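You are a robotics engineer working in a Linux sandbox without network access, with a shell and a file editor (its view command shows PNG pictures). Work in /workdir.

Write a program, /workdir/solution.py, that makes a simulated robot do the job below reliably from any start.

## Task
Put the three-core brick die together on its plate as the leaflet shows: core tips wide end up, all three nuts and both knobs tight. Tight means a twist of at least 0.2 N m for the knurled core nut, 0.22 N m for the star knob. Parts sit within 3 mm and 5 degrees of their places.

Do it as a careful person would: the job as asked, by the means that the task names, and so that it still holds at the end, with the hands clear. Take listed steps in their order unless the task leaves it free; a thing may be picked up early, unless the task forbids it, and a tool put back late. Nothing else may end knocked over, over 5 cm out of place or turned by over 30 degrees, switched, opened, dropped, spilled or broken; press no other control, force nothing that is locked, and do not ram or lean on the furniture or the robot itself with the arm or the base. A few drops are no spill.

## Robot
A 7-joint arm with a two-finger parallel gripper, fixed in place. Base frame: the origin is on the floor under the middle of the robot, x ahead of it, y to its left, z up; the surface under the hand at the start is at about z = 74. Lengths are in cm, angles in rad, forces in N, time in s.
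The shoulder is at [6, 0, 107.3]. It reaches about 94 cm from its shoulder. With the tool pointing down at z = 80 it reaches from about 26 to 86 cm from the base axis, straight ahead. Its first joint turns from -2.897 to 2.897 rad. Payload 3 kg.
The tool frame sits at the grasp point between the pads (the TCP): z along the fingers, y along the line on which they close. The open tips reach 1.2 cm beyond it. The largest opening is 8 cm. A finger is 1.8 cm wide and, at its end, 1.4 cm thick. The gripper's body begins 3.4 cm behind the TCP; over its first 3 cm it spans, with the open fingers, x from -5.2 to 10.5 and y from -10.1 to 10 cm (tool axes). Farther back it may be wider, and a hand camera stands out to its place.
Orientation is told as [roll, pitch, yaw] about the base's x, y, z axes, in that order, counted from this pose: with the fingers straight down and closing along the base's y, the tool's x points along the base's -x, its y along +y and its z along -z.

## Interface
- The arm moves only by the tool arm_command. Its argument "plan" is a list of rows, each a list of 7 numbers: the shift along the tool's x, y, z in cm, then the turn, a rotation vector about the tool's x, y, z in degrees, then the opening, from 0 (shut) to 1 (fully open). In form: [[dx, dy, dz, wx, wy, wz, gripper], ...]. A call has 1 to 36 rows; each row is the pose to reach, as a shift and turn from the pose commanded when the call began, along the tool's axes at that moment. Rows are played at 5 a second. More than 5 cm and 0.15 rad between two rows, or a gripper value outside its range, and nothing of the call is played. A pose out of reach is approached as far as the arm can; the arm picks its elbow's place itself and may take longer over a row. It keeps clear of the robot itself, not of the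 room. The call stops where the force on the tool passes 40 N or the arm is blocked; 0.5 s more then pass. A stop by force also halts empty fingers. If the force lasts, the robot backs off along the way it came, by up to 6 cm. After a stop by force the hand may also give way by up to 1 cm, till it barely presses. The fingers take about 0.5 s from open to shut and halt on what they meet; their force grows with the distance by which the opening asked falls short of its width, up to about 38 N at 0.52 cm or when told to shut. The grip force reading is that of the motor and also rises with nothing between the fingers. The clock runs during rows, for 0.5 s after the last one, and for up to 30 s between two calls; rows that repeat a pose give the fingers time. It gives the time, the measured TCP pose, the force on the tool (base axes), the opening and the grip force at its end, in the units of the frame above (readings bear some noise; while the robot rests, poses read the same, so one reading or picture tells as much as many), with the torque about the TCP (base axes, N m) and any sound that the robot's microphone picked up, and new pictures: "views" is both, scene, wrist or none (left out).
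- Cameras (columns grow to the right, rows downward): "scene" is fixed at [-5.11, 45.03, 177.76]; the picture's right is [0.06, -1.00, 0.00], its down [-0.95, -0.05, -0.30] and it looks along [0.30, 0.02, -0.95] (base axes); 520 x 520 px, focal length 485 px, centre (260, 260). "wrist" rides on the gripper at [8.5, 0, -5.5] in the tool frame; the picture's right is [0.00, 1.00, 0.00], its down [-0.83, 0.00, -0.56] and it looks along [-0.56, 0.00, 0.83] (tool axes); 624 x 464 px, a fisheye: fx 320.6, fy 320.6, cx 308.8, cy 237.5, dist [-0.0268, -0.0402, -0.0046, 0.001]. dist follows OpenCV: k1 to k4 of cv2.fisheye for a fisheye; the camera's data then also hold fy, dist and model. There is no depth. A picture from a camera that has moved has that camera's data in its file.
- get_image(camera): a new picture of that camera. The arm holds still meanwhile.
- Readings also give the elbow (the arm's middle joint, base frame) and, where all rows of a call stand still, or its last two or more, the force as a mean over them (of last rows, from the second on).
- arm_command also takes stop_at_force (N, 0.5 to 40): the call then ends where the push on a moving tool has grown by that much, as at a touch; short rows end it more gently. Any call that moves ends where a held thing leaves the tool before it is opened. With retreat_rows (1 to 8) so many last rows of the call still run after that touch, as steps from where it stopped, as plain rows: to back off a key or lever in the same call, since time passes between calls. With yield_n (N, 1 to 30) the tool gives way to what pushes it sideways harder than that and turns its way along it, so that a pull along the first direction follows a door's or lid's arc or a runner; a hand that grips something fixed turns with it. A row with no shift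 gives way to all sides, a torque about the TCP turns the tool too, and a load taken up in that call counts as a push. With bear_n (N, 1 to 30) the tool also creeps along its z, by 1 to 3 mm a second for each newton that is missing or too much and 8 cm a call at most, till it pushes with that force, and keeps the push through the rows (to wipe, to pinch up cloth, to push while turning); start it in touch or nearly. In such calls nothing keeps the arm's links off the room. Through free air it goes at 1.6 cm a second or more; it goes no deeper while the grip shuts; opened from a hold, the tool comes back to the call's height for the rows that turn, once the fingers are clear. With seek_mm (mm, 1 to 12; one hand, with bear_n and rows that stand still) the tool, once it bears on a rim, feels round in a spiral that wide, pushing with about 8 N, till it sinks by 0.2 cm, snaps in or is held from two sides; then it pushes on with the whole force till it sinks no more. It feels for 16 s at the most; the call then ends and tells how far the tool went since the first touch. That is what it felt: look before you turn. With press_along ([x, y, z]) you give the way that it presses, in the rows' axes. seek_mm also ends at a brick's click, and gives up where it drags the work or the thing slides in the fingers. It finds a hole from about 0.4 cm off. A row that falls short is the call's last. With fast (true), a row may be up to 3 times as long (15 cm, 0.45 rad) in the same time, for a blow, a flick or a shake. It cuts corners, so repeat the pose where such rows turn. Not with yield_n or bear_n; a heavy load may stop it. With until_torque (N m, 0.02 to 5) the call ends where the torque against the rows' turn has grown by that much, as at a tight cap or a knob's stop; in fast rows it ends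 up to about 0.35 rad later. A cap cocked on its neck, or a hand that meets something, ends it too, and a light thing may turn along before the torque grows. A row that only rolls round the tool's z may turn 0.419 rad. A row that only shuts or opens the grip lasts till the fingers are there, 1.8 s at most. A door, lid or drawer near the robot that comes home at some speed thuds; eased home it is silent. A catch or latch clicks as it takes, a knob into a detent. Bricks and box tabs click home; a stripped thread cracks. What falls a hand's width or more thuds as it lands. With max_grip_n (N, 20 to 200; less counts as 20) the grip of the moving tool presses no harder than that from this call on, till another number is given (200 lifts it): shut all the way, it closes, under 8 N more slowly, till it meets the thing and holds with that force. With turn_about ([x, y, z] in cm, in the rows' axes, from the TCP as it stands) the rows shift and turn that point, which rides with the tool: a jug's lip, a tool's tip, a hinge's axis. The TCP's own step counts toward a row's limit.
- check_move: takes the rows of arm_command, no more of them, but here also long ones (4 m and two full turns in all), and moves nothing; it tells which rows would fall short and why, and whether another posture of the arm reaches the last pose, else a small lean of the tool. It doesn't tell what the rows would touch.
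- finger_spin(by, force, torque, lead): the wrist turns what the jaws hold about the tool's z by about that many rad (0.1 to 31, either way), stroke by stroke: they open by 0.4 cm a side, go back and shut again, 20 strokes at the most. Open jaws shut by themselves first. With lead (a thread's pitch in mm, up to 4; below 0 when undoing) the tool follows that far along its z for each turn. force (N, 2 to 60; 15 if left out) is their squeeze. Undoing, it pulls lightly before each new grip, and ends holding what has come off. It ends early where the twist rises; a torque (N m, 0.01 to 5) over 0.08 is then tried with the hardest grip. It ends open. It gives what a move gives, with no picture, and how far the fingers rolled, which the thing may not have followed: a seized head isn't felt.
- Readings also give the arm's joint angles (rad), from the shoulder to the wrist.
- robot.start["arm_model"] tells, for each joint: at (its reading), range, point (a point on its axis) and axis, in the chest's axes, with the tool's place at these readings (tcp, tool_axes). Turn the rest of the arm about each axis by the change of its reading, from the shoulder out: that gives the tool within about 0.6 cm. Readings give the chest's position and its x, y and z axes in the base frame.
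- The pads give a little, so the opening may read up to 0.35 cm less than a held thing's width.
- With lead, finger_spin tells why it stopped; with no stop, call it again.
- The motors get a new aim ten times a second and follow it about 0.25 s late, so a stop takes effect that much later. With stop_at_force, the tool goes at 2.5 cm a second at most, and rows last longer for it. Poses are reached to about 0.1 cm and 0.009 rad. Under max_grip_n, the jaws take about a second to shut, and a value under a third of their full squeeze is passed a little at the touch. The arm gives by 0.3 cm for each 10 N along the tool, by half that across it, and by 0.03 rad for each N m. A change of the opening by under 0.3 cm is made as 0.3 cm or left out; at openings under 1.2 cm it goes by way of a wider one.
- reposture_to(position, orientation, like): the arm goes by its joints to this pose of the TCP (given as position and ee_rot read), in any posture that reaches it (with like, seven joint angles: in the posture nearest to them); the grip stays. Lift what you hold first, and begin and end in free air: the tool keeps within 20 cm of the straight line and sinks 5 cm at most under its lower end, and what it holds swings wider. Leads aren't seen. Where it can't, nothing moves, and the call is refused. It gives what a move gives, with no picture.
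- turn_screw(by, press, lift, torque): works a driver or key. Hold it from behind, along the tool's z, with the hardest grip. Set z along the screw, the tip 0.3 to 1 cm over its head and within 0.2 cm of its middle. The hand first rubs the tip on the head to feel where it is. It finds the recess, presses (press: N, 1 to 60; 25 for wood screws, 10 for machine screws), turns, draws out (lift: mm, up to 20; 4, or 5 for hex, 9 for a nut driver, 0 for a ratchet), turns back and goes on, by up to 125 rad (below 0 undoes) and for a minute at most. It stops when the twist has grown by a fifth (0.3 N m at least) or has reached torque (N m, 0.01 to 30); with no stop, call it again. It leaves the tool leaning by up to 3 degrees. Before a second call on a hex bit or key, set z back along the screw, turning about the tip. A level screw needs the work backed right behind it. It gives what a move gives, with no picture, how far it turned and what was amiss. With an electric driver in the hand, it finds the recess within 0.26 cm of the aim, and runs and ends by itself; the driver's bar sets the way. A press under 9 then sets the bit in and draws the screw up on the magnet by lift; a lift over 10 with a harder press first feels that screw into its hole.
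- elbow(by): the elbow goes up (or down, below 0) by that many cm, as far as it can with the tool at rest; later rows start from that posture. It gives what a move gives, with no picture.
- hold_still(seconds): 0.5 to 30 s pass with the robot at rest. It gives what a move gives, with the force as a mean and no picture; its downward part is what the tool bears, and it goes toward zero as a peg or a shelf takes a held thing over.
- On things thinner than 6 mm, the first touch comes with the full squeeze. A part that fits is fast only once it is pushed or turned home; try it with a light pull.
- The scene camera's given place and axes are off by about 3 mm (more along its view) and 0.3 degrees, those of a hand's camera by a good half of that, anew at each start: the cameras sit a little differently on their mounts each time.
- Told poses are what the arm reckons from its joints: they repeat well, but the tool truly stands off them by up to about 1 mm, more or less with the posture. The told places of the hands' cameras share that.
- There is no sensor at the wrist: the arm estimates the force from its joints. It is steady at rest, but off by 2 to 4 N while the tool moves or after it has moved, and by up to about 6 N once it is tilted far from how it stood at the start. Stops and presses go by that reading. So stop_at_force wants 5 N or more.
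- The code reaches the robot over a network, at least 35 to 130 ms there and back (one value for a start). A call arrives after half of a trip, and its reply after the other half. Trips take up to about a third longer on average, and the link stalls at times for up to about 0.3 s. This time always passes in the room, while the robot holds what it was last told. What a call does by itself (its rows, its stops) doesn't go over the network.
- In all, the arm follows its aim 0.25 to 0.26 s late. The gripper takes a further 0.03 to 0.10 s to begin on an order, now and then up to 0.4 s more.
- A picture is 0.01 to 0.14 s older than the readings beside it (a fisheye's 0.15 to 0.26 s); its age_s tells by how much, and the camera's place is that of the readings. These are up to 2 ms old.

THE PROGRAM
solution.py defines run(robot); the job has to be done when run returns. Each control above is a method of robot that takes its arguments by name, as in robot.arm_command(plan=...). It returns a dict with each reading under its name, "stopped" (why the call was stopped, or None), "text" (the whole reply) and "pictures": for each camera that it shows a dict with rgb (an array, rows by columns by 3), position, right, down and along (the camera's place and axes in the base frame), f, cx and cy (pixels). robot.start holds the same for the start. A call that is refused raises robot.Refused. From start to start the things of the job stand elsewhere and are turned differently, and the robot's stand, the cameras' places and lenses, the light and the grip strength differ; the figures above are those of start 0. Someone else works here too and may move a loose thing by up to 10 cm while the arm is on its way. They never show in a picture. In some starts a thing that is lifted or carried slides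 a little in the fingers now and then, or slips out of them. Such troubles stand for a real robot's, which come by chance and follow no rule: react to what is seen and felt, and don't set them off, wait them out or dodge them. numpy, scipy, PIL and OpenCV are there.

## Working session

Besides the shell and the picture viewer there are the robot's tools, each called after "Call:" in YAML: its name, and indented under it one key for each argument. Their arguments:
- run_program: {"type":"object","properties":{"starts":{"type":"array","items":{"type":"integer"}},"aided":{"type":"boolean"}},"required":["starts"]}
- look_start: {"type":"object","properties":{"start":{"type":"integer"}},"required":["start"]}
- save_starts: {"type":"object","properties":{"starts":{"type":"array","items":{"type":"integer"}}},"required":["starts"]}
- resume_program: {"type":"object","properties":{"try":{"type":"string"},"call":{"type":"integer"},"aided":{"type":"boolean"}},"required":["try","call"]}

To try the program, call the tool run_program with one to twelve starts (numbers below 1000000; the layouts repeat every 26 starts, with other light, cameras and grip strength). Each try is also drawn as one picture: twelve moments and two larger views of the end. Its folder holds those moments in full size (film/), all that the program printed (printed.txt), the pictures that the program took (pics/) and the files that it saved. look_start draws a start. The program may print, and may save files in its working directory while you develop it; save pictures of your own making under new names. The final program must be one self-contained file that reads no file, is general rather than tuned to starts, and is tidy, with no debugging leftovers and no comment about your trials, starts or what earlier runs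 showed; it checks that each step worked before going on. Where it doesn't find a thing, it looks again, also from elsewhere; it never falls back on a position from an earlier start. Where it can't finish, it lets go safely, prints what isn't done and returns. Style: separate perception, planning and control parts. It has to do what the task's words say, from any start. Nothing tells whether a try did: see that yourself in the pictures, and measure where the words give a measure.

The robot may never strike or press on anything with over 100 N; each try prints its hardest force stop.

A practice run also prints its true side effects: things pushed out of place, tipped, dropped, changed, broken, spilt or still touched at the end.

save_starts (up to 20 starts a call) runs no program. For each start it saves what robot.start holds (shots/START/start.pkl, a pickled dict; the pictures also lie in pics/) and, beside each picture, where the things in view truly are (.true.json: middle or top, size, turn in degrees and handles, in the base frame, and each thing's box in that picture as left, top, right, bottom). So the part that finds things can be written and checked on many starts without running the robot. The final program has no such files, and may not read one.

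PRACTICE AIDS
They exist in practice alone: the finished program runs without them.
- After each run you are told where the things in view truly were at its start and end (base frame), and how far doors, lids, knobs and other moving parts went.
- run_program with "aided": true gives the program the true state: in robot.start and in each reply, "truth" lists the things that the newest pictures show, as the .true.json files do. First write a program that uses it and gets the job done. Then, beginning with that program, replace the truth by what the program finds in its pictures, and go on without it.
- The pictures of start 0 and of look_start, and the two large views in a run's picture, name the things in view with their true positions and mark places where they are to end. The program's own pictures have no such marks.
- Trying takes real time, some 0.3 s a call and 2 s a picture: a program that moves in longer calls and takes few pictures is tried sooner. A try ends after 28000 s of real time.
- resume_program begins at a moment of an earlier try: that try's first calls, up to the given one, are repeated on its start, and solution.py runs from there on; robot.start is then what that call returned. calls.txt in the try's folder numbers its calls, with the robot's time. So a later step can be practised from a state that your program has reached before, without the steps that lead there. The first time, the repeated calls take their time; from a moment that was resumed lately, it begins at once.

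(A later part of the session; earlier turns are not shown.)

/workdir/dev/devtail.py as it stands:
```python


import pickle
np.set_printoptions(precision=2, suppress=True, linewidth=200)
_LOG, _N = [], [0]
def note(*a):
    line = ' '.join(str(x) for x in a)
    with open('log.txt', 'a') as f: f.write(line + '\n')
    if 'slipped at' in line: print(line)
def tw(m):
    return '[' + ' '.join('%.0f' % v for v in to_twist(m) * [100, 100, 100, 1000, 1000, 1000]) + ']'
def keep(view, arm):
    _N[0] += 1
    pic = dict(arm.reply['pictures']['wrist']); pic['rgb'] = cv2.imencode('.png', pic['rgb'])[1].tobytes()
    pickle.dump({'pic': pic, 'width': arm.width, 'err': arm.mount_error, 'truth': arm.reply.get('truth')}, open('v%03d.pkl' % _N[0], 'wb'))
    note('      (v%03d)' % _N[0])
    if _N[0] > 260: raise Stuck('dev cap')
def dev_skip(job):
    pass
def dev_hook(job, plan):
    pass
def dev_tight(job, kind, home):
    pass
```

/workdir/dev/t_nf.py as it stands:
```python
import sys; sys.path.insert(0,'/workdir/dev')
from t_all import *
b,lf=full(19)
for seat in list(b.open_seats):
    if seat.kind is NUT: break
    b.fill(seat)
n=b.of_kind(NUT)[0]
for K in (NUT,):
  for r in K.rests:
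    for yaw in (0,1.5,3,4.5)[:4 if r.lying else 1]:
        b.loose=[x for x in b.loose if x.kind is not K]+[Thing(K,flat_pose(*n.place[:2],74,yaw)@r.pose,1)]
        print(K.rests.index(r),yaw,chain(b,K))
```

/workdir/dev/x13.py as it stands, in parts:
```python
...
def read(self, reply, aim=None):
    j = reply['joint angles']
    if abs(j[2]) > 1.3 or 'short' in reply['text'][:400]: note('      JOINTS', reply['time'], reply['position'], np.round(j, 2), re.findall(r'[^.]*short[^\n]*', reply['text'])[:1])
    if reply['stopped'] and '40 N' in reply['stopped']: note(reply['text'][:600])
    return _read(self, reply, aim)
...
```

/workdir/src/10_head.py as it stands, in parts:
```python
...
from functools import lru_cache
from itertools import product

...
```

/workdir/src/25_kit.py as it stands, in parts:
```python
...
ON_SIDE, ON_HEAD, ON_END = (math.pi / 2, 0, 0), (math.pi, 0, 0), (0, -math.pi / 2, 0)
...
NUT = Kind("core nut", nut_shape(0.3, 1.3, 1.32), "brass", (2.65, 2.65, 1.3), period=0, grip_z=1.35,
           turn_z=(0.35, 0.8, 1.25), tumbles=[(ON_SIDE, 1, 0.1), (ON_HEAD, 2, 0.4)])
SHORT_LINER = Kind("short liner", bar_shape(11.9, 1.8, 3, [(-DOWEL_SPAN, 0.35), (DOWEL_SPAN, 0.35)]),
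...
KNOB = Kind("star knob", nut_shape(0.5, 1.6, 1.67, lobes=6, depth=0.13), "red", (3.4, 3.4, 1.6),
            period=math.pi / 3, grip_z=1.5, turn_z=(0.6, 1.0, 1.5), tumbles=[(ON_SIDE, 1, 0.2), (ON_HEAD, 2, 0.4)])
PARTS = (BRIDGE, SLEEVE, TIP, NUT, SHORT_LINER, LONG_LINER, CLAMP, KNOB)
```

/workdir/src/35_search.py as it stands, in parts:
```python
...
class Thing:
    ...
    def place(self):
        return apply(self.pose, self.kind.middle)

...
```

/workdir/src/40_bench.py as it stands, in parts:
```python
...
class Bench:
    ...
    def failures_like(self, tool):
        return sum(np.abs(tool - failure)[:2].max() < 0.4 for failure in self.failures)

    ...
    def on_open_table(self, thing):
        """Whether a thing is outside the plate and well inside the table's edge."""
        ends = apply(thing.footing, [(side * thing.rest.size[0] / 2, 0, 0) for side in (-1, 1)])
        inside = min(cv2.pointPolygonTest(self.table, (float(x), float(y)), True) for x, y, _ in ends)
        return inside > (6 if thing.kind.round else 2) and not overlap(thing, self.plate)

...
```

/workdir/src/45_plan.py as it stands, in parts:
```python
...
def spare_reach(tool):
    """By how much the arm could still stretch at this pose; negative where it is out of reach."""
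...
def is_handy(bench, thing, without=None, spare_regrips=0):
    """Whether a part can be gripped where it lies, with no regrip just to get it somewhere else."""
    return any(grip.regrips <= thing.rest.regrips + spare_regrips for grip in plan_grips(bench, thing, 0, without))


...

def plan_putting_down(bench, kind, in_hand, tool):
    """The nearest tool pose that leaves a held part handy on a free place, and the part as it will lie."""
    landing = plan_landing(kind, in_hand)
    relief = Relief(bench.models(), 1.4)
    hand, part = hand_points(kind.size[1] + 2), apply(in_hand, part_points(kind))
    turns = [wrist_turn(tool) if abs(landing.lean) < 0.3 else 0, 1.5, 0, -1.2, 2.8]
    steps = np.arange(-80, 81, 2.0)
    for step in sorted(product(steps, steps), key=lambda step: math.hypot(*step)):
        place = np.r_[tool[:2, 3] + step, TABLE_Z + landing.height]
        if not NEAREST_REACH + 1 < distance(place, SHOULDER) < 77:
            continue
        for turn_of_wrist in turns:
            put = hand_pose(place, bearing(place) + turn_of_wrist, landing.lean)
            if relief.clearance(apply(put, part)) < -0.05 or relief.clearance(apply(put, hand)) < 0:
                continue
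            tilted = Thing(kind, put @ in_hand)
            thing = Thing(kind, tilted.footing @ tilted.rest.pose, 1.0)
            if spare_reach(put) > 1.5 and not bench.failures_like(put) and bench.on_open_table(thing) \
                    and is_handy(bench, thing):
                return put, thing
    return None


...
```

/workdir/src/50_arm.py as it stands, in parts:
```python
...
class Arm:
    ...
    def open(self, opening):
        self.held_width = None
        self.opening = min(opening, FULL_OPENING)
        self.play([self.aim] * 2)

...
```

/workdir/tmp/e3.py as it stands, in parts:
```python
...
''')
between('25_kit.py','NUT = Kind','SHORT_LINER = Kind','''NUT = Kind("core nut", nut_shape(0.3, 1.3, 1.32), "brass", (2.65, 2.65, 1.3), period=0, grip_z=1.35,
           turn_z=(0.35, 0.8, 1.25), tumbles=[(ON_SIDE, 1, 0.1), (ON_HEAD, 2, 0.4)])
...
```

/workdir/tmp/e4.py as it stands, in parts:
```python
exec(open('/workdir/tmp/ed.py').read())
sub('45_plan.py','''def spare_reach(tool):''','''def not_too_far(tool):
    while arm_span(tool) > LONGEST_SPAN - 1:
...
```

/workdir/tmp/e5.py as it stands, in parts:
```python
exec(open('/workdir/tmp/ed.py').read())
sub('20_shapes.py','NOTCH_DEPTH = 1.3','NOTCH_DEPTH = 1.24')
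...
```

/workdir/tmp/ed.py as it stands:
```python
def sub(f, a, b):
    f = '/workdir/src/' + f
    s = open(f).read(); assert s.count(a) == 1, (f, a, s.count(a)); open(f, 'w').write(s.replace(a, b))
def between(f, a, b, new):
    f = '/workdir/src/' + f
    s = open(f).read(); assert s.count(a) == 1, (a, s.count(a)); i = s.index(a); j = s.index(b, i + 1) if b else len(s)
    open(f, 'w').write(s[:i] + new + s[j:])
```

```bash
cd /workdir; cat > tmp/e6.py <<'E'
exec(open('/workdir/tmp/ed.py').read())
sub('25_kit.py','tumbles=[(ON_SIDE, 1, 0.1), (ON_HEAD, 2, 0.4)]','tumbles=[(ON_SIDE, 1, 0.2), (ON_HEAD, 2, 0.4)]')
sub('10_head.py','from itertools import product','from itertools import islice, product')
sub('45_plan.py','''def plan_putting_down(bench, kind, in_hand, tool):
    """The nearest tool pose that leaves a held part handy on a free place, and the part as it will lie."""''',
'''def free_places(bench, kind, in_hand, tool):
    """Tool poses that leave a held part on a free place, nearest first, each with the part as it will lie."""''')
sub('45_plan.py','''            if spare_reach(put) > 1.5 and not bench.failures_like(put) and bench.on_open_table(thing) \\
                    and is_handy(bench, thing):
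                return put, thing
    return None
''','''            if spare_reach(put) > 1.5 and not bench.failures_like(put) and bench.on_open_table(thing):
                yield put, thing


def plan_putting_down(bench, kind, in_hand, tool):
    """The nearest free place where a held part will be handy, or else the nearest of all."""
    places = list(islice(free_places(bench, kind, in_hand, tool), 400))
    return next((place for place in places if is_handy(bench, place[1])), places[0] if places else None)
''')
E
python tmp/e6.py; time timeout 200 python dev/t_nf.py; ./build.sh dev dev/x17.py
```

```text
0 0 (' G0(r36)', True)
1 0 (' G1(r37) G0(r40)', True)
1 1.5 (' G1(r36) G0(r40)', True)
1 3 (' G1(r36) G0(r41)', True)
1 4.5 (' G1(r36) G0(r40)', True)
2 0 (' G2(r36) G1(r41) G0(r41)', True)
real	0m18.990s
user	0m19.198s
sys	0m0.136s
```

Call:
run_program:
  starts: [53,54,56,32,60,61,62,63,64,66,67,68]
  aided: true

```text
start 53: the program ran to its end; ended at 533 s after 197 calls; force stops 0; side effects: none; picture: runs/030_start53/film.png
truly, at the start (base frame, cm): core bridge middle [22.6, 41.0, 77.1], turned -48.0 degrees; core sleeve middle [30.8, 18.6, 74.9], turned 113.0 degrees; core tip middle [42.1, 24.6, 75.1], turned -76.0 degrees; core sleeve middle [56.3, 28.0, 74.9], turned -169.0 degrees; core tip middle [52.7, 36.9, 75.1], turned 98.0 degrees; core sleeve middle [66.1, 10.1, 74.9], turned -30.0 degrees; core tip middle [61.7, 36.1, 75.1], turned 114.0 degrees; short liner middle [8.9, 78.8, 75.5], turned 20.0 degrees; short liner middle [2.7, 47.1, 75.5], turned -59.0 degrees; short liner middle [37.6, 65.8, 75.5], turned -19.0 degrees; short liner middle [23.0, 72.6, 75.5], turned 103.0 degrees; long liner middle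 [5.5, 58.7, 75.5], turned -37.0 degrees; clamp bar middle [17.8, 30.0, 74.5], turned -52.0 degrees; long liner middle [12.0, 64.9, 75.5], turned -82.0 degrees; clamp bar middle [23.8, 32.7, 74.5], turned -46.0 degrees; knurled core nut middle [60.7, 16.8, 74.6], turned 116.0 degrees
truly, at the end (base frame, cm): core bridge middle [34.4, 48.6, 78.0], turned -45.0 degrees; core sleeve middle [31.8, 20.8, 74.9], turned 154.0 degrees; core tip middle [42.1, 24.6, 75.1], turned -76.0 degrees; core sleeve middle [56.3, 28.0, 74.9], turned -169.0 degrees; core tip middle [52.7, 36.9, 75.1], turned 98.0 degrees; core sleeve middle [66.1, 10.1, 74.9], turned -30.0 degrees; core tip middle [61.7, 36.1, 75.1], turned 114.0 degrees; short liner middle [8.9, 78.8, 75.5], turned 20.0 degrees; short liner middle [2.7, 47.1, 75.5], turned -59.0 degrees; short liner middle [37.6, 65.8, 75.5], turned -19.0 degrees; short liner middle [23.0, 72.6, 75.5], turned 103.0 degrees; long liner middle [5.5, 58.7, 75.5], turned -37.0 degrees; clamp bar middle [17.8, 30.0, 74.5], turned -52.0 degrees; long liner middle [12.0, 64.9, 75.5], turned -82.0 degrees; clamp bar middle [23.8, 32.7, 74.5], turned -46.0 degrees; knurled core nut middle [60.7, 16.8, 74.6], turned 116.0 degrees
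the arm did not get to its goal
the arm did not get to its goal
the arm did not get to its goal
the arm did not get to its goal
the arm did not get to its goal
the arm did not get to its goal
the arm did not get to its goal
the arm did not get to its goal
the arm did not get to its goal
the arm did not get to its goal
the arm did not get to its goal
the arm did not get to its goal
the arm did not get to its goal
the arm did not get to its goal
the arm did not get to its goal
the arm did not get to its goal
the arm did not get to its goal
the arm did not get to its goal
the arm did not get to its goal
the arm did not get to its goal
the arm did not get to its goal
the arm did not get to its goal
the arm did not get to its goal
the arm did not get to its goal
the arm did not get to its goal
the arm did not get to its goal
the arm did not get to its goal
the arm did not get to its goal
the arm did not get to its goal
the arm did not get to its goal
the arm did not get to its goal
the arm did not get to its goal
the arm did not get to its goal
The die is assembled.

start 54: the program ran to its end; ended at 1428 s after 562 calls; force stops 0; side effects: none; picture: runs/030_start54/film.png
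truly, at the start (base frame, cm): core bridge middle [34.9, 35.7, 77.1], turned -44.0 degrees; core sleeve middle [67.3, 43.4, 74.9], turned -175.0 degrees; core tip middle [59.8, 21.9, 75.1], turned -15.0 degrees; core sleeve middle [55.8, 27.3, 74.9], turned 40.0 degrees; core tip middle [69.2, 24.9, 75.1], turned 85.0 degrees; core sleeve middle [62.0, 50.9, 74.9], turned 10.0 degrees; core tip middle [85.6, 29.2, 75.1], turned -46.0 degrees; short liner middle [26.7, 62.2, 75.5], turned -49.0 degrees; short liner middle [35.2, 70.7, 75.5], turned 140.0 degrees; short liner middle [18.5, 61.8, 75.5], turned -56.0 degrees; short liner middle [24.9, 82.1, 75.5], turned 80.0 degrees; long liner middle [12.5, 49.6, 75.5], turned -29.0 degrees; clamp bar middle [28.9, 27.8, 74.5], turned -47.0 degrees; long liner middle [16.8, 54.4, 75.5], turned -48.0 degrees; clamp bar middle [31.8, 32.5, 74.5], turned -41.0 degrees; knurled core nut middle [49.4, 23.5, 74.6], turned 56.0 degrees
truly, at the end (base frame, cm): core bridge middle [45.1, 45.0, 78.0], turned -45.0 degrees; core tip middle [39.9, 50.1, 79.0], turned -12.0 degrees; core tip middle [45.1, 45.0, 79.0], turned 109.0 degrees; core tip middle [50.1, 39.9, 79.0], turned -180.0 degrees; short liner middle [35.5, 44.9, 77.7], turned -45.0 degrees; short liner middle [44.9, 35.4, 77.7], turned 135.0 degrees; short liner middle [45.2, 54.5, 77.7], turned -45.0 degrees; short liner middle [54.7, 45.2, 77.7], turned 135.0 degrees; long liner middle [54.7, 35.3, 77.7], turned -135.0 degrees; clamp bar middle [40.2, 40.1, 79.7], turned -45.0 degrees; long liner middle [35.4, 54.6, 77.7], turned -135.0 degrees; clamp bar middle [50.0, 49.8, 79.7], turned -45.0 degrees; knurled core nut middle [50.2, 39.9, 81.5], turned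 59.0 degrees; knurled core nut middle [40.0, 50.0, 81.5], turned 65.0 degrees; knurled core nut middle [45.1, 45.0, 81.5], turned 119.0 degrees; star knob middle [49.9, 49.9, 81.7], turned 120.0 degrees
The die is assembled.

start 56: the program ran to its end; ended at 1415 s after 432 calls; force stops 7, the hardest at 62 N; side effects: none; picture: runs/030_start56/film.png
truly, at the start (base frame, cm): core bridge middle [29.1, 36.1, 77.1], turned -48.0 degrees; core sleeve middle [65.3, 34.3, 74.9], turned 8.0 degrees; core tip middle [51.9, 13.9, 75.1], turned -134.0 degrees; core sleeve middle [47.4, 52.3, 74.9], turned -90.0 degrees; core tip middle [57.9, 30.9, 75.1], turned 128.0 degrees; core sleeve middle [79.5, 26.4, 74.9], turned -150.0 degrees; core tip middle [65.7, 28.2, 75.1], turned -41.0 degrees; short liner middle [20.9, 68.8, 75.5], turned 143.0 degrees; short liner middle [17.3, 62.2, 75.5], turned -19.0 degrees; short liner middle [26.5, 70.2, 75.5], turned 137.0 degrees; short liner middle [29.6, 78.6, 75.5], turned -79.0 degrees; long liner middle [-2.0, 60.5, 75.5], turned 133.0 degrees; clamp bar middle [20.8, 29.7, 74.5], turned 131.0 degrees; long liner middle [9.3, 57.3, 75.5], turned -53.0 degrees; clamp bar middle [24.0, 33.8, 74.5], turned -46.0 degrees; knurled core nut middle [41.5, 13.5, 74.6], turned -112.0 degrees
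truly, at the end (base frame, cm): 
The die is assembled.

start 32: the program ran to its end; ended at 912 s after 345 calls; force stops 0; side effects: none; picture: runs/030_start32/film.png
truly, at the start (base frame, cm): core bridge middle [29.6, 34.8, 77.1], turned -50.0 degrees; core sleeve middle [56.5, 14.4, 74.9], turned -151.0 degrees; core tip middle [53.0, 17.7, 75.1], turned -59.0 degrees; core sleeve middle [80.7, 19.8, 74.9], turned 50.0 degrees; core tip middle [50.7, 25.5, 75.1], turned -42.0 degrees; core sleeve middle [41.3, 18.8, 74.9], turned -72.0 degrees; core tip middle [65.9, 35.8, 75.1], turned -151.0 degrees; short liner middle [21.7, 83.1, 75.5], turned -161.0 degrees; short liner middle [18.0, 62.5, 75.5], turned 119.0 degrees; short liner middle [20.3, 69.1, 75.5], turned -42.0 degrees; short liner middle [26.9, 72.9, 75.5], turned -26.0 degrees; long liner middle [7.6, 52.3, 75.5], turned -39.0 degrees; clamp bar middle [12.9, 37.7, 74.5], turned -50.0 degrees; long liner middle [8.3, 58.6, 75.5], turned -51.0 degrees; clamp bar middle [25.5, 32.5, 74.5], turned -45.0 degrees; knurled core nut middle [59.4, 4.8, 74.6], turned -54.0 degrees
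truly, at the end (base frame, cm): core bridge middle [38.0, 45.0, 78.0], turned -45.0 degrees; core sleeve middle [37.9, 45.0, 77.0], turned -107.0 degrees; core tip middle [43.1, 40.0, 79.0], turned -97.0 degrees; core sleeve middle [43.1, 40.0, 77.0], turned 64.0 degrees; core tip middle [32.8, 50.1, 79.0], turned -28.0 degrees; core sleeve middle [32.8, 50.1, 77.0], turned -72.0 degrees; core tip middle [38.0, 45.0, 79.0], turned -150.0 degrees; short liner middle [19.6, 87.8, 74.9], turned -166.0 degrees; short liner middle [28.4, 44.9, 77.7], turned 135.0 degrees; short liner middle [37.9, 35.4, 77.7], turned -45.0 degrees; short liner middle [38.2, 54.6, 77.7], turned -45.0 degrees; long liner middle [7.6, 52.3, 75.5], turned -39.0 degrees; clamp bar middle [12.9, 37.7, 74.5], turned -50.0 degrees; long liner middle [8.3, 58.6, 75.5], turned -51.0 degrees; clamp bar middle [25.5, 32.5, 74.5], turned -45.0 degrees; knurled core nut middle [32.9, 50.1, 81.5], turned -25.0 degrees
The die is assembled.

start 60: the program ran to its end; ended at 400 s after 86 calls; force stops 0; side effects: none; picture: runs/030_start60/film.png
truly, at the start (base frame, cm): core bridge middle [41.6, 13.8, 77.1], turned -87.0 degrees; core sleeve middle [45.1, -14.9, 74.9], turned 44.0 degrees; core tip middle [57.7, -17.5, 75.1], turned -76.0 degrees; core sleeve middle [66.5, -1.6, 74.9], turned -178.0 degrees; core tip middle [63.2, -17.2, 75.1], turned -85.0 degrees; core sleeve middle [47.7, -21.7, 74.9], turned 35.0 degrees; core tip middle [70.7, -29.2, 75.1], turned 16.0 degrees; short liner middle [71.4, 38.8, 75.5], turned 65.0 degrees; short liner middle [49.2, 31.8, 75.5], turned 62.0 degrees; short liner middle [57.9, 35.2, 75.5], turned -81.0 degrees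; short liner middle [64.6, 31.8, 75.5], turned -86.0 degrees; long liner middle [41.3, 38.8, 75.5], turned 78.0 degrees; clamp bar middle [31.7, -1.4, 74.5], turned 88.0 degrees; long liner middle [34.0, 35.0, 75.5], turned 84.0 degrees; clamp bar middle [35.7, 7.6, 74.5], turned -90.0 degrees; knurled core nut middle [39.7, -16.5, 74.6], turned 13.0 degrees
truly, at the end (base frame, cm): core bridge middle [44.3, 15.1, 76.4], turned -91.0 degrees; core sleeve middle [45.1, -14.9, 74.9], turned 44.0 degrees; core tip middle [57.7, -17.5, 75.1], turned -76.0 degrees; core sleeve middle [66.5, -1.6, 74.9], turned -178.0 degrees; core tip middle [63.2, -17.2, 75.1], turned -85.0 degrees; core sleeve middle [47.7, -21.7, 74.9], turned 35.0 degrees; core tip middle [70.7, -29.2, 75.1], turned 16.0 degrees; short liner middle [71.4, 38.8, 75.5], turned 65.0 degrees; short liner middle [49.2, 31.8, 75.5], turned 62.0 degrees; short liner middle [57.9, 35.2, 75.5], turned -81.0 degrees; short liner middle [64.6, 31.8, 75.5], turned -86.0 degrees; long liner middle [41.3, 38.8, 75.5], turned 78.0 degrees; clamp bar middle [31.7, -1.4, 74.5], turned 88.0 degrees; long liner middle [34.0, 35.0, 75.5], turned 84.0 degrees; clamp bar middle [35.7, 7.6, 74.5], turned -90.0 degrees; knurled core nut middle [39.7, -16.5, 74.6], turned 13.0 degrees
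The die is assembled.

start 61: the program ran to its end; ended at 998 s after 373 calls; force stops 1, the hardest at 40 N; side effects: none; picture: runs/030_start61/film.png
truly, at the start (base frame, cm): core bridge middle [39.7, -25.2, 77.1], turned -137.0 degrees; core sleeve middle [51.7, -49.6, 74.9], turned 177.0 degrees; core tip middle [23.2, -52.6, 75.1], turned 159.0 degrees; core sleeve middle [13.8, -36.2, 74.9], turned 19.0 degrees; core tip middle [32.3, -48.3, 75.1], turned 25.0 degrees; core sleeve middle [27.4, -73.2, 74.9], turned -95.0 degrees; core tip middle [38.7, -73.2, 75.1], turned -49.0 degrees; short liner middle [81.6, -26.9, 75.5], turned 18.0 degrees; short liner middle [70.9, -7.7, 75.5], turned 65.0 degrees; short liner middle [69.5, -18.8, 75.5], turned -138.0 degrees; short liner middle [75.4, -21.8, 75.5], turned -133.0 degrees; long liner middle [49.9, -5.2, 75.5], turned -124.0 degrees; clamp bar middle [25.1, -22.4, 74.5], turned 46.0 degrees; long liner middle [58.7, -4.3, 75.5], turned -140.0 degrees; clamp bar middle [33.6, -23.0, 74.5], turned -136.0 degrees; knurled core nut middle [11.1, -52.1, 74.6], turned 111.0 degrees
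truly, at the end (base frame, cm): core bridge middle [48.5, -34.5, 78.0], turned -135.0 degrees; core tip middle [53.7, -29.4, 79.0], turned 159.0 degrees; core sleeve middle [43.4, -39.6, 77.0], turned -26.0 degrees; core tip middle [48.5, -34.5, 79.0], turned 85.0 degrees; core sleeve middle [48.5, -34.4, 77.0], turned -65.0 degrees; core tip middle [43.4, -39.6, 79.0], turned -34.0 degrees; short liner middle [83.4, -32.7, 75.1], turned 25.0 degrees; short liner middle [39.0, -34.4, 77.7], turned 45.0 degrees; short liner middle [48.5, -24.9, 77.7], turned -135.0 degrees; short liner middle [58.1, -34.6, 77.7], turned -135.0 degrees; long liner middle [49.9, -5.2, 75.5], turned -124.0 degrees; clamp bar middle [25.1, -22.4, 74.5], turned 46.0 degrees; long liner middle [58.7, -4.3, 75.5], turned -140.0 degrees; clamp bar middle [33.6, -23.0, 74.5], turned -136.0 degrees; knurled core nut middle [43.4, -39.5, 81.5], turned 124.0 degrees; knurled core nut middle [53.6, -29.4, 81.5], turned -56.0 degrees
The die is assembled.

start 62: the program crashed; ended at 705 s after 273 calls; force stops 0; side effects: none; picture: runs/030_start62/film.png
truly, at the start (base frame, cm): core bridge middle [36.5, 35.0, 77.1], turned -41.0 degrees; core sleeve middle [72.7, 20.9, 74.9], turned 139.0 degrees; core tip middle [59.4, 14.4, 75.1], turned 50.0 degrees; core sleeve middle [69.4, 32.2, 74.9], turned 65.0 degrees; core tip middle [66.3, 23.8, 75.1], turned -35.0 degrees; core sleeve middle [46.2, 17.1, 74.9], turned -149.0 degrees; core tip middle [63.9, 30.0, 75.1], turned -172.0 degrees; short liner middle [15.0, 62.1, 75.5], turned 135.0 degrees; short liner middle [2.9, 55.8, 75.5], turned 136.0 degrees; short liner middle [25.0, 70.3, 75.5], turned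 -47.0 degrees; short liner middle [36.0, 75.0, 75.5], turned 64.0 degrees; long liner middle [12.2, 55.9, 75.5], turned -33.0 degrees; clamp bar middle [27.2, 28.4, 74.5], turned -42.0 degrees; long liner middle [15.9, 69.0, 75.5], turned 125.0 degrees; clamp bar middle [32.4, 30.8, 74.5], turned -46.0 degrees; knurled core nut middle [54.9, 9.1, 74.6], turned 84.0 degrees
truly, at the end (base frame, cm): core bridge middle [45.0, 45.1, 78.0], turned -45.0 degrees; core sleeve middle [50.2, 40.0, 77.0], turned 81.0 degrees; core tip middle [45.0, 45.0, 79.0], turned 50.0 degrees; core sleeve middle [45.0, 45.0, 77.0], turned 80.0 degrees; core tip middle [50.1, 39.9, 79.0], turned -3.0 degrees; core sleeve middle [39.9, 50.2, 77.0], turned -22.0 degrees; core tip middle [39.9, 50.1, 79.0], turned -172.0 degrees; short liner middle [15.0, 62.1, 75.5], turned 135.0 degrees; short liner middle [2.9, 55.8, 75.5], turned 136.0 degrees; short liner middle [25.0, 70.3, 75.5], turned -47.0 degrees; short liner middle [36.0, 75.0, 75.5], turned 64.0 degrees; long liner middle [12.2, 55.9, 75.5], turned -33.0 degrees; clamp bar middle [27.2, 28.4, 74.5], turned -42.0 degrees; long liner middle [15.9, 69.0, 75.5], turned 125.0 degrees; clamp bar middle [32.4, 30.8, 74.5], turned -46.0 degrees; knurled core nut middle [55.1, 10.0, 75.3], turned 32.0 degrees
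Traceback (most recent call last):
  File "solution.py", line 2026, in run
    job.work()
    ~~~~~~~~^^
  File "solution.py", line 2118, in x_work
    self.mount(seat)
    ~~~~~~~~~~^^^^^^
  File "solution.py", line 1999, in mount
    self.try_to_mount(seat, last_setback)
    ~~~~~~~~~~~~~~~~~^^^^^^^^^^^^^^^^^^^^
  File "solution.py", line 1988, in try_to_mount
    part, down = self.find_on_seat(seat)
                 ~~~~~~~~~~~~~~~~~^^^^^^
  File "solution.py", line 1942, in find_on_seat
    fit = fit_on_seat(view, kind, plate @ seat.pose, seat.guide, [(bench.assembly(), plate)])
  File "solution.py", line 931, in fit_on_seat
    caught = best([from_twist((0, 0, z, 0, 2 * slant * z / kind.size[0], 0))
  File "solution.py", line 925, in best
    return max(fits, key=lambda fit: fit.support * (fit.count >= 15))
ValueError: max() iterable argument is empty

start 63: the program ran to its end; ended at 1420 s after 589 calls; force stops 0; side effects: die knob1 is still touched; picture: runs/030_start63/film.png
truly, at the start (base frame, cm): core bridge middle [34.7, -22.6, 77.1], turned -133.0 degrees; core sleeve middle [8.8, -62.0, 74.9], turned 134.0 degrees; core tip middle [21.1, -47.5, 75.1], turned -120.0 degrees; core sleeve middle [14.1, -37.9, 74.9], turned -93.0 degrees; core tip middle [28.7, -57.6, 75.1], turned -142.0 degrees; core sleeve middle [43.9, -53.1, 74.9], turned 147.0 degrees; core tip middle [32.1, -48.0, 75.1], turned -18.0 degrees; short liner middle [61.1, -6.8, 75.5], turned -131.0 degrees; short liner middle [65.3, -12.3, 75.5], turned -139.0 degrees; short liner middle [68.6, -21.7, 75.5], turned -76.0 degrees; short liner middle [81.5, -20.8, 75.5], turned 106.0 degrees; long liner middle [54.8, 4.0, 75.5], turned -135.0 degrees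; clamp bar middle [18.7, -23.5, 74.5], turned -141.0 degrees; long liner middle [53.2, -4.3, 75.5], turned -142.0 degrees; clamp bar middle [33.6, -17.8, 74.5], turned -135.0 degrees; knurled core nut middle [23.9, -41.4, 74.6], turned -89.0 degrees
truly, at the end (base frame, cm): core bridge middle [45.0, -30.9, 78.0], turned -135.0 degrees; core tip middle [50.1, -25.8, 79.0], turned -106.0 degrees; core tip middle [39.9, -36.0, 79.0], turned -134.0 degrees; core tip middle [45.0, -30.9, 79.0], turned 42.0 degrees; short liner middle [44.8, -21.3, 77.7], turned -135.0 degrees; short liner middle [54.6, -31.1, 77.7], turned -135.0 degrees; short liner middle [45.2, -40.5, 77.7], turned -135.0 degrees; short liner middle [35.4, -30.8, 77.7], turned 45.0 degrees; long liner middle [54.6, -21.2, 77.7], turned 135.0 degrees; clamp bar middle [40.1, -26.0, 79.7], turned 45.0 degrees; long liner middle [35.4, -40.5, 77.7], turned 135.0 degrees; clamp bar middle [49.9, -35.8, 79.7], turned -135.0 degrees; knurled core nut middle [50.1, -25.8, 81.5], turned -65.0 degrees; knurled core nut middle [39.9, -36.0, 81.5], turned -107.0 degrees; star knob middle [40.2, -26.0, 81.7], turned -150.0 degrees; star knob middle [27.5, -38.6, 83.4], turned 37.0 degrees
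the arm did not get to its goal
The die is assembled.

start 64: the program ran to its end; ended at 1573 s after 588 calls; force stops 0; side effects: none; picture: runs/030_start64/film.png
truly, at the start (base frame, cm): core bridge middle [39.7, -16.2, 77.1], turned -134.0 degrees; core sleeve middle [21.6, -35.8, 74.9], turned 98.0 degrees; core tip middle [22.4, -42.2, 75.1], turned 112.0 degrees; core sleeve middle [11.2, -46.4, 74.9], turned -21.0 degrees; core tip middle [35.1, -48.8, 75.1], turned -142.0 degrees; core sleeve middle [35.6, -58.8, 74.9], turned -20.0 degrees; core tip middle [27.4, -66.4, 75.1], turned 28.0 degrees; short liner middle [65.2, 0.8, 75.5], turned -153.0 degrees; short liner middle [78.1, -15.9, 75.5], turned 131.0 degrees; short liner middle [49.4, 8.5, 75.5], turned -116.0 degrees; short liner middle [67.6, -13.8, 75.5], turned -31.0 degrees; long liner middle [54.3, 4.7, 75.5], turned -129.0 degrees; clamp bar middle [28.8, -16.2, 74.5], turned -133.0 degrees; long liner middle [57.6, 1.2, 75.5], turned -134.0 degrees; clamp bar middle [35.4, -15.0, 74.5], turned -135.0 degrees; knurled core nut middle [28.0, -52.6, 74.6], turned 160.0 degrees
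truly, at the end (base frame, cm): core bridge middle [48.6, -27.4, 78.0], turned -135.0 degrees; core tip middle [53.7, -22.3, 79.0], turned 112.0 degrees; core tip middle [48.7, -27.4, 79.0], turned -118.0 degrees; core tip middle [43.6, -32.5, 79.0], turned 152.0 degrees; short liner middle [39.0, -27.2, 77.7], turned -135.0 degrees; short liner middle [48.5, -17.8, 77.7], turned -135.0 degrees; short liner middle [48.8, -37.0, 77.7], turned -135.0 degrees; short liner middle [58.3, -27.5, 77.7], turned 45.0 degrees; long liner middle [39.0, -37.0, 77.7], turned 135.0 degrees; clamp bar middle [43.8, -22.5, 79.7], turned -135.0 degrees; long liner middle [58.3, -17.8, 77.7], turned 135.0 degrees; clamp bar middle [53.5, -32.3, 79.7], turned -135.0 degrees; knurled core nut middle [53.7, -22.3, 81.5], turned -125.0 degrees; knurled core nut middle [48.6, -27.4, 81.5], turned 130.0 degrees; knurled core nut middle [43.6, -32.5, 81.5], turned 49.0 degrees; star knob middle [43.7, -22.5, 81.7], turned 29.0 degrees
The die is assembled.

start 66: the program ran to its end; ended at 1470 s after 576 calls; force stops 0; side effects: none; picture: runs/030_start66/film.png
truly, at the start (base frame, cm): core bridge middle [46.6, 19.2, 77.1], turned -88.0 degrees; core sleeve middle [58.5, -12.5, 74.9], turned 68.0 degrees; core tip middle [59.8, -0.5, 75.1], turned -100.0 degrees; core sleeve middle [35.8, -11.5, 74.9], turned 99.0 degrees; core tip middle [67.5, -3.7, 75.1], turned -58.0 degrees; core sleeve middle [40.5, -21.0, 74.9], turned 22.0 degrees; core tip middle [74.3, -8.7, 75.1], turned -36.0 degrees; short liner middle [57.9, 60.7, 75.5], turned -174.0 degrees; short liner middle [74.1, 50.2, 75.5], turned 45.0 degrees; short liner middle [64.9, 47.6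, 75.5], turned -95.0 degrees; short liner middle [55.6, 43.9, 75.5], turned 28.0 degrees; long liner middle [44.2, 46.3, 75.5], turned -107.0 degrees; clamp bar middle [35.8, 15.8, 74.5], turned -83.0 degrees; long liner middle [35.5, 55.1, 75.5], turned -90.0 degrees; clamp bar middle [41.7, 18.8, 74.5], turned -89.0 degrees; knurled core nut middle [36.7, -16.6, 74.6], turned -20.0 degrees
truly, at the end (base frame, cm): core bridge middle [58.6, 20.0, 78.0], turned -90.0 degrees; core tip middle [58.7, 20.0, 79.0], turned -176.0 degrees; core tip middle [58.7, 12.7, 79.0], turned 124.0 degrees; core tip middle [58.7, 27.2, 79.0], turned -81.0 degrees; short liner middle [65.6, 26.6, 77.7], turned -90.0 degrees; short liner middle [65.6, 13.3, 77.7], turned 90.0 degrees; short liner middle [51.9, 13.3, 77.7], turned -90.0 degrees; short liner middle [51.8, 26.6, 77.7], turned 90.0 degrees; long liner middle [58.7, 33.6, 77.7], turned 180.0 degrees; clamp bar middle [51.8, 20.0, 79.7], turned -90.0 degrees; long liner middle [58.6, 6.4, 77.7], turned 180.0 degrees; clamp bar middle [65.6, 20.0, 79.7], turned -90.0 degrees; knurled core nut middle [58.6, 27.2, 81.5], turned -5.0 degrees; knurled core nut middle [58.6, 12.8, 81.5], turned -6.0 degrees; knurled core nut middle [58.6, 20.0, 81.5], turned -29.0 degrees; star knob middle [51.8, 20.0, 81.7], turned -179.0 degrees
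The die is assembled.

start 67: the program ran to its end; ended at 1743 s after 654 calls; force stops 0; side effects: none; picture: runs/030_start67/film.png
truly, at the start (base frame, cm): core bridge middle [29.5, 36.4, 77.1], turned -44.0 degrees; core sleeve middle [67.3, 26.5, 74.9], turned 1.0 degrees; core tip middle [57.9, 34.3, 75.1], turned -20.0 degrees; core sleeve middle [63.1, 40.5, 74.9], turned 45.0 degrees; core tip middle [62.6, 19.8, 75.1], turned -40.0 degrees; core sleeve middle [52.2, 7.7, 74.9], turned -66.0 degrees; core tip middle [70.3, 21.4, 75.1], turned 63.0 degrees; short liner middle [3.0, 48.2, 75.5], turned -62.0 degrees; short liner middle [19.5, 62.0, 75.5], turned -28.0 degrees; short liner middle [49.3, 52.1, 75.5], turned -59.0 degrees; short liner middle [27.1, 70.0, 75.5], turned -170.0 degrees; long liner middle [4.8, 55.0, 75.5], turned -49.0 degrees; clamp bar middle [19.5, 32.0, 74.5], turned -50.0 degrees; long liner middle [9.9, 55.8, 75.5], turned -45.0 degrees; clamp bar middle [29.7, 30.3, 74.5], turned -46.0 degrees; knurled core nut middle [34.2, 17.9, 74.6], turned -38.0 degrees
truly, at the end (base frame, cm): core bridge middle [38.0, 45.0, 78.0], turned -45.0 degrees; core tip middle [38.0, 45.0, 79.0], turned 34.0 degrees; core tip middle [32.9, 50.1, 79.0], turned -40.0 degrees; core tip middle [43.1, 40.0, 79.0], turned 63.0 degrees; short liner middle [47.6, 45.2, 77.7], turned 135.0 degrees; short liner middle [37.9, 35.5, 77.7], turned -45.0 degrees; short liner middle [28.4, 44.9, 77.7], turned -45.0 degrees; short liner middle [38.2, 54.6, 77.7], turned 135.0 degrees; long liner middle [47.6, 35.5, 77.7], turned -135.0 degrees; clamp bar middle [33.1, 40.1, 79.7], turned -45.0 degrees; long liner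 middle [28.4, 54.6, 77.7], turned -135.0 degrees; clamp bar middle [42.9, 49.9, 79.7], turned -45.0 degrees; knurled core nut middle [32.9, 50.1, 81.5], turned -68.0 degrees; knurled core nut middle [43.1, 39.9, 81.5], turned 176.0 degrees; knurled core nut middle [38.0, 45.0, 81.5], turned 119.0 degrees; star knob middle [42.9, 49.9, 81.7], turned -30.0 degrees
The die is assembled.

start 68: the program ran to its end; ended at 1076 s after 457 calls; force stops 0; side effects: none; picture: runs/030_start68/film.png
truly, at the start (base frame, cm): core bridge middle [38.4, 34.1, 77.1], turned -48.0 degrees; core sleeve middle [66.4, 29.0, 74.9], turned 14.0 degrees; core tip middle [50.5, 10.2, 75.1], turned 72.0 degrees; core sleeve middle [70.9, 38.4, 74.9], turned 132.0 degrees; core tip middle [61.7, 24.3, 75.1], turned 59.0 degrees; core sleeve middle [64.0, 19.0, 74.9], turned 159.0 degrees; core tip middle [65.4, 35.5, 75.1], turned 120.0 degrees; short liner middle [25.5, 80.8, 75.5], turned 53.0 degrees; short liner middle [19.4, 66.3, 75.5], turned -55.0 degrees; short liner middle [28.2, 65.7, 75.5], turned 132.0 degrees; short liner middle [39.9, 78.5, 75.5], turned -95.0 degrees; long liner middle [5.1, 60.3, 75.5], turned 17.0 degrees; clamp bar middle [22.4, 34.1, 74.5], turned -47.0 degrees; long liner middle [22.2, 52.2, 75.5], turned -125.0 degrees; clamp bar middle [31.9, 33.2, 74.5], turned -40.0 degrees; knurled core nut middle [43.5, 17.9, 74.6], turned 101.0 degrees
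truly, at the end (base frame, cm): core bridge middle [45.0, 45.0, 78.0], turned -45.0 degrees; core tip middle [39.9, 50.0, 79.0], turned 87.0 degrees; core tip middle [45.0, 45.0, 79.0], turned 58.0 degrees; core tip middle [50.1, 39.9, 79.0], turned 165.0 degrees; short liner middle [45.2, 54.6, 77.7], turned 135.0 degrees; short liner middle [35.4, 44.8, 77.7], turned -45.0 degrees; short liner middle [44.9, 35.4, 77.7], turned 135.0 degrees; short liner middle [54.6, 45.1, 77.7], turned -45.0 degrees; long liner middle [35.4, 54.6, 77.7], turned -135.0 degrees; clamp bar middle [40.2, 40.1, 79.7], turned -45.0 degrees; long liner middle [54.7, 35.4, 77.7], turned -135.0 degrees; clamp bar middle [49.9, 49.9, 79.7], turned -45.0 degrees; knurled core nut middle [39.9, 50.1, 81.5], turned 41.0 degrees; knurled core nut middle [45.0, 45.0, 81.5], turned 49.0 degrees; knurled core nut middle [50.1, 39.9, 81.5], turned -74.0 degrees; star knob middle [49.9, 49.9, 81.7], turned -30.0 degrees
The die is assembled.
```

```bash
cd /workdir; ls; ls tries | tail -30; wc -l src/*; cat build.sh; cat dev/lg.sh; cat dev/x17.py
```

```text
build.sh
dev
pics
runs
shots
solution.py
src
start0
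tmp
  100 src/10_head.py
  223 src/20_shapes.py
   80 src/25_kit.py
  214 src/30_vision.py
  337 src/35_search.py
  130 src/40_bench.py
  409 src/45_plan.py
  139 src/50_arm.py
  399 src/60_job.py
 2031 total
#!/bin/bash
# build.sh dev [extra files] | final
cd /workdir
if [ "$1" = final ]; then cat src/[0-9]*.py | grep -v '#dev$' > solution.py
else shift; cat src/[0-9]*.py dev/devtail.py "$@" > solution.py; fi
python -c "import solution"
#!/bin/bash
# compact one-line-per-part log
python - "$@" <<'P'
import sys,re
for d in sys.argv[1:]:
    print('==',d); out=''
    for l in open(f'/workdir/runs/{d}/log.txt'):
        l=l.rstrip(); s=l.strip()
        if l[0]!=' ' and ' t ' in l and not l.startswith('SETBACK'):
            print(out); out=l.split('[')[0].replace('core ','').replace(' liner','L').strip()+' t'+l.split(' t ')[-1].split('.')[0]+':'
        elif s.startswith('SLID'): out+=' SLID('+s[5:]+')'
        elif s.startswith('down'): out+=' d'+s.split()[1]
        elif s.startswith('felt'): out+=' f'+s.split()[1]
        elif s.startswith('sits'): out+=' s'+s.split()[1]
        elif s.startswith('spin'): out+=' sp%.0f'%float(s.split()[2])+('T' if 'rose' in s else '('+s[-8:-4]+')' if 'N m' in s else '')
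        elif s.startswith('twist'): out+=' tw%s@%s%s'%(s.split()[1][1:],s.split()[2],s.split()[-1][0])
        elif s.startswith('Grip') and ' regrips 0' not in s: out+=' G(rest%s,%s)'%(s.split('rest ')[1][0],s.split('regrips ')[1][0])
        elif s.startswith('Push'): out+=' PUSH'
        elif s.startswith('aside'): out+=' ASIDE'+s.split('rest ')[1][0]
        elif s.startswith('seen None'): out+=' MOVED'
        elif s.startswith('SETBACK'): out+=' !'+s[8:70]
        elif '40 N' in s or 'passed its' in s: out+=' F40'
        elif s.startswith('slipped'): out+=' SLIP'
        elif s.startswith('survey'): out+=' S'
        elif s.startswith('X'): out+=' {'+s[2:]+'}'
    print(out)
P

_RNG = [None]
_ARMED, _LIMIT = [False], [1e9]
def dev_hook(job, plan):
    if not _ARMED[0]: return
    _ARMED[0] = False
    arm, rng = job.arm, _RNG[0]
    way = heading(rng.uniform(0, 6.3))
    if Relief(job.bench.models(), 1.0).clearance(apply(shifted(raised(arm.aim, 4.2), 2 * way), np.vstack([hand_points(4), apply(job.in_hand, part_points(job.held))]))) < 0.5:
        way = 0 * way
    tilt = rng.normal(0, 0.13, 2) * ((1, 1) if job.held.round else (1, 0.3))
    top = raised(arm.aim, 4.2) @ from_twist((0, 0, 0, *tilt, 0))
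    arm.move([raised(arm.aim, 2), top], 1.2)
    note('   X drop'); arm.held_width = None
    arm.opening = arm.width + 1.0
    arm.play([shifted(top, way), shifted(top, 2 * way), shifted(top, 2 * way)])
    _LIMIT[0] = arm.reply['time'] + 420
    raise Slipped('dropped for the test')
_look = Arm.look
def look(self):
    if self.reply['time'] > _LIMIT[0] and not self.held_width: _LIMIT[0] = 1e9; raise Stuck('test time')
    _N[0] = _N[0]
    return _look(self)
Arm.look = look
_keep = keep
def keep(view, arm):
    try: _keep(view, arm)
    except Stuck:
        if _N[0] > 420: raise
def flip_one_nut(job):
    b, real = job.bench, NUT.shape
    fake = Shape()
    for z, r in ((0, 1.32), (1.0, 1.32), (0, 0.42), (1.3, 0.42), (1.3, 0.9)): fake.add_ring(0, 0, z, r)
    fake.add_cone(0, 0, 0, 1.0, 1.32); fake.add_cone(0, 0, 1.0, 1.3, 0.9, outline=False)
    flip = pose((0, 0, 1.3), turn(ON_HEAD))
    def swap(shape):
        NUT.shape = shape; NUT.__post_init__(); part_points.cache_clear()
        for t in b.of_kind(NUT): t.pose = t.pose @ flip
    swap(fake); b.fallen.add(NUT)
    try:
        job.fetch(NUT)
        job.let_go(); job.arm.rise(LOOK_HEIGHT)
    except Setback as s:
        note('SETBACK flipping', s); job.withdraw(); job.held = None
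    swap(real); note('   X flipped')
    b.update(job.arm.look(), job.arm.tool[:3, 3], 13)
def x_work(self):
    self.survey()
    b = self.bench
    _RNG[0] = np.random.default_rng(int(1000 * b.plate.pose[0, 3]))
    for seat in b.open_seats:
        if seat.thread:
            seat.pose = raised(seat.pose, seat.thread); seat.guide -= seat.thread; seat.thread = 0
    dead, flipped = [], False
    for seat in list(b.open_seats):
        if seat.kind in (TIP, NUT) and seat.pose[0, 3] in dead:
            b.open_seats.remove(seat); continue
        note(seat.kind.name, seat.pose[:2, 3], 't', self.arm.reply['time'])
        try:
            _LIMIT[0], _ARMED[0] = 1e9, False
            if seat.kind is NUT and not flipped:
                flipped = True; flip_one_nut(self)
            _ARMED[0] = _RNG[0].random() < 0.45
            self.mount(seat)
        except Stuck as s:
            note('SETBACK STUCK', s); _LIMIT[0] = 1e9
            self.withdraw(); self.held = None
            b.open_seats.remove(seat); b.failures = []
            if seat.kind in (SLEEVE, TIP): dead.append(seat.pose[0, 3])
            if seat.kind in (BRIDGE, SHORT_LINER, LONG_LINER, CLAMP): return
Job.work = x_work
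_print = print
def print(*a):
    if not str(a[0]).startswith(('Trying', '   slipped')): _print(*a)ls: cannot access 'tries': No such file or directory
```

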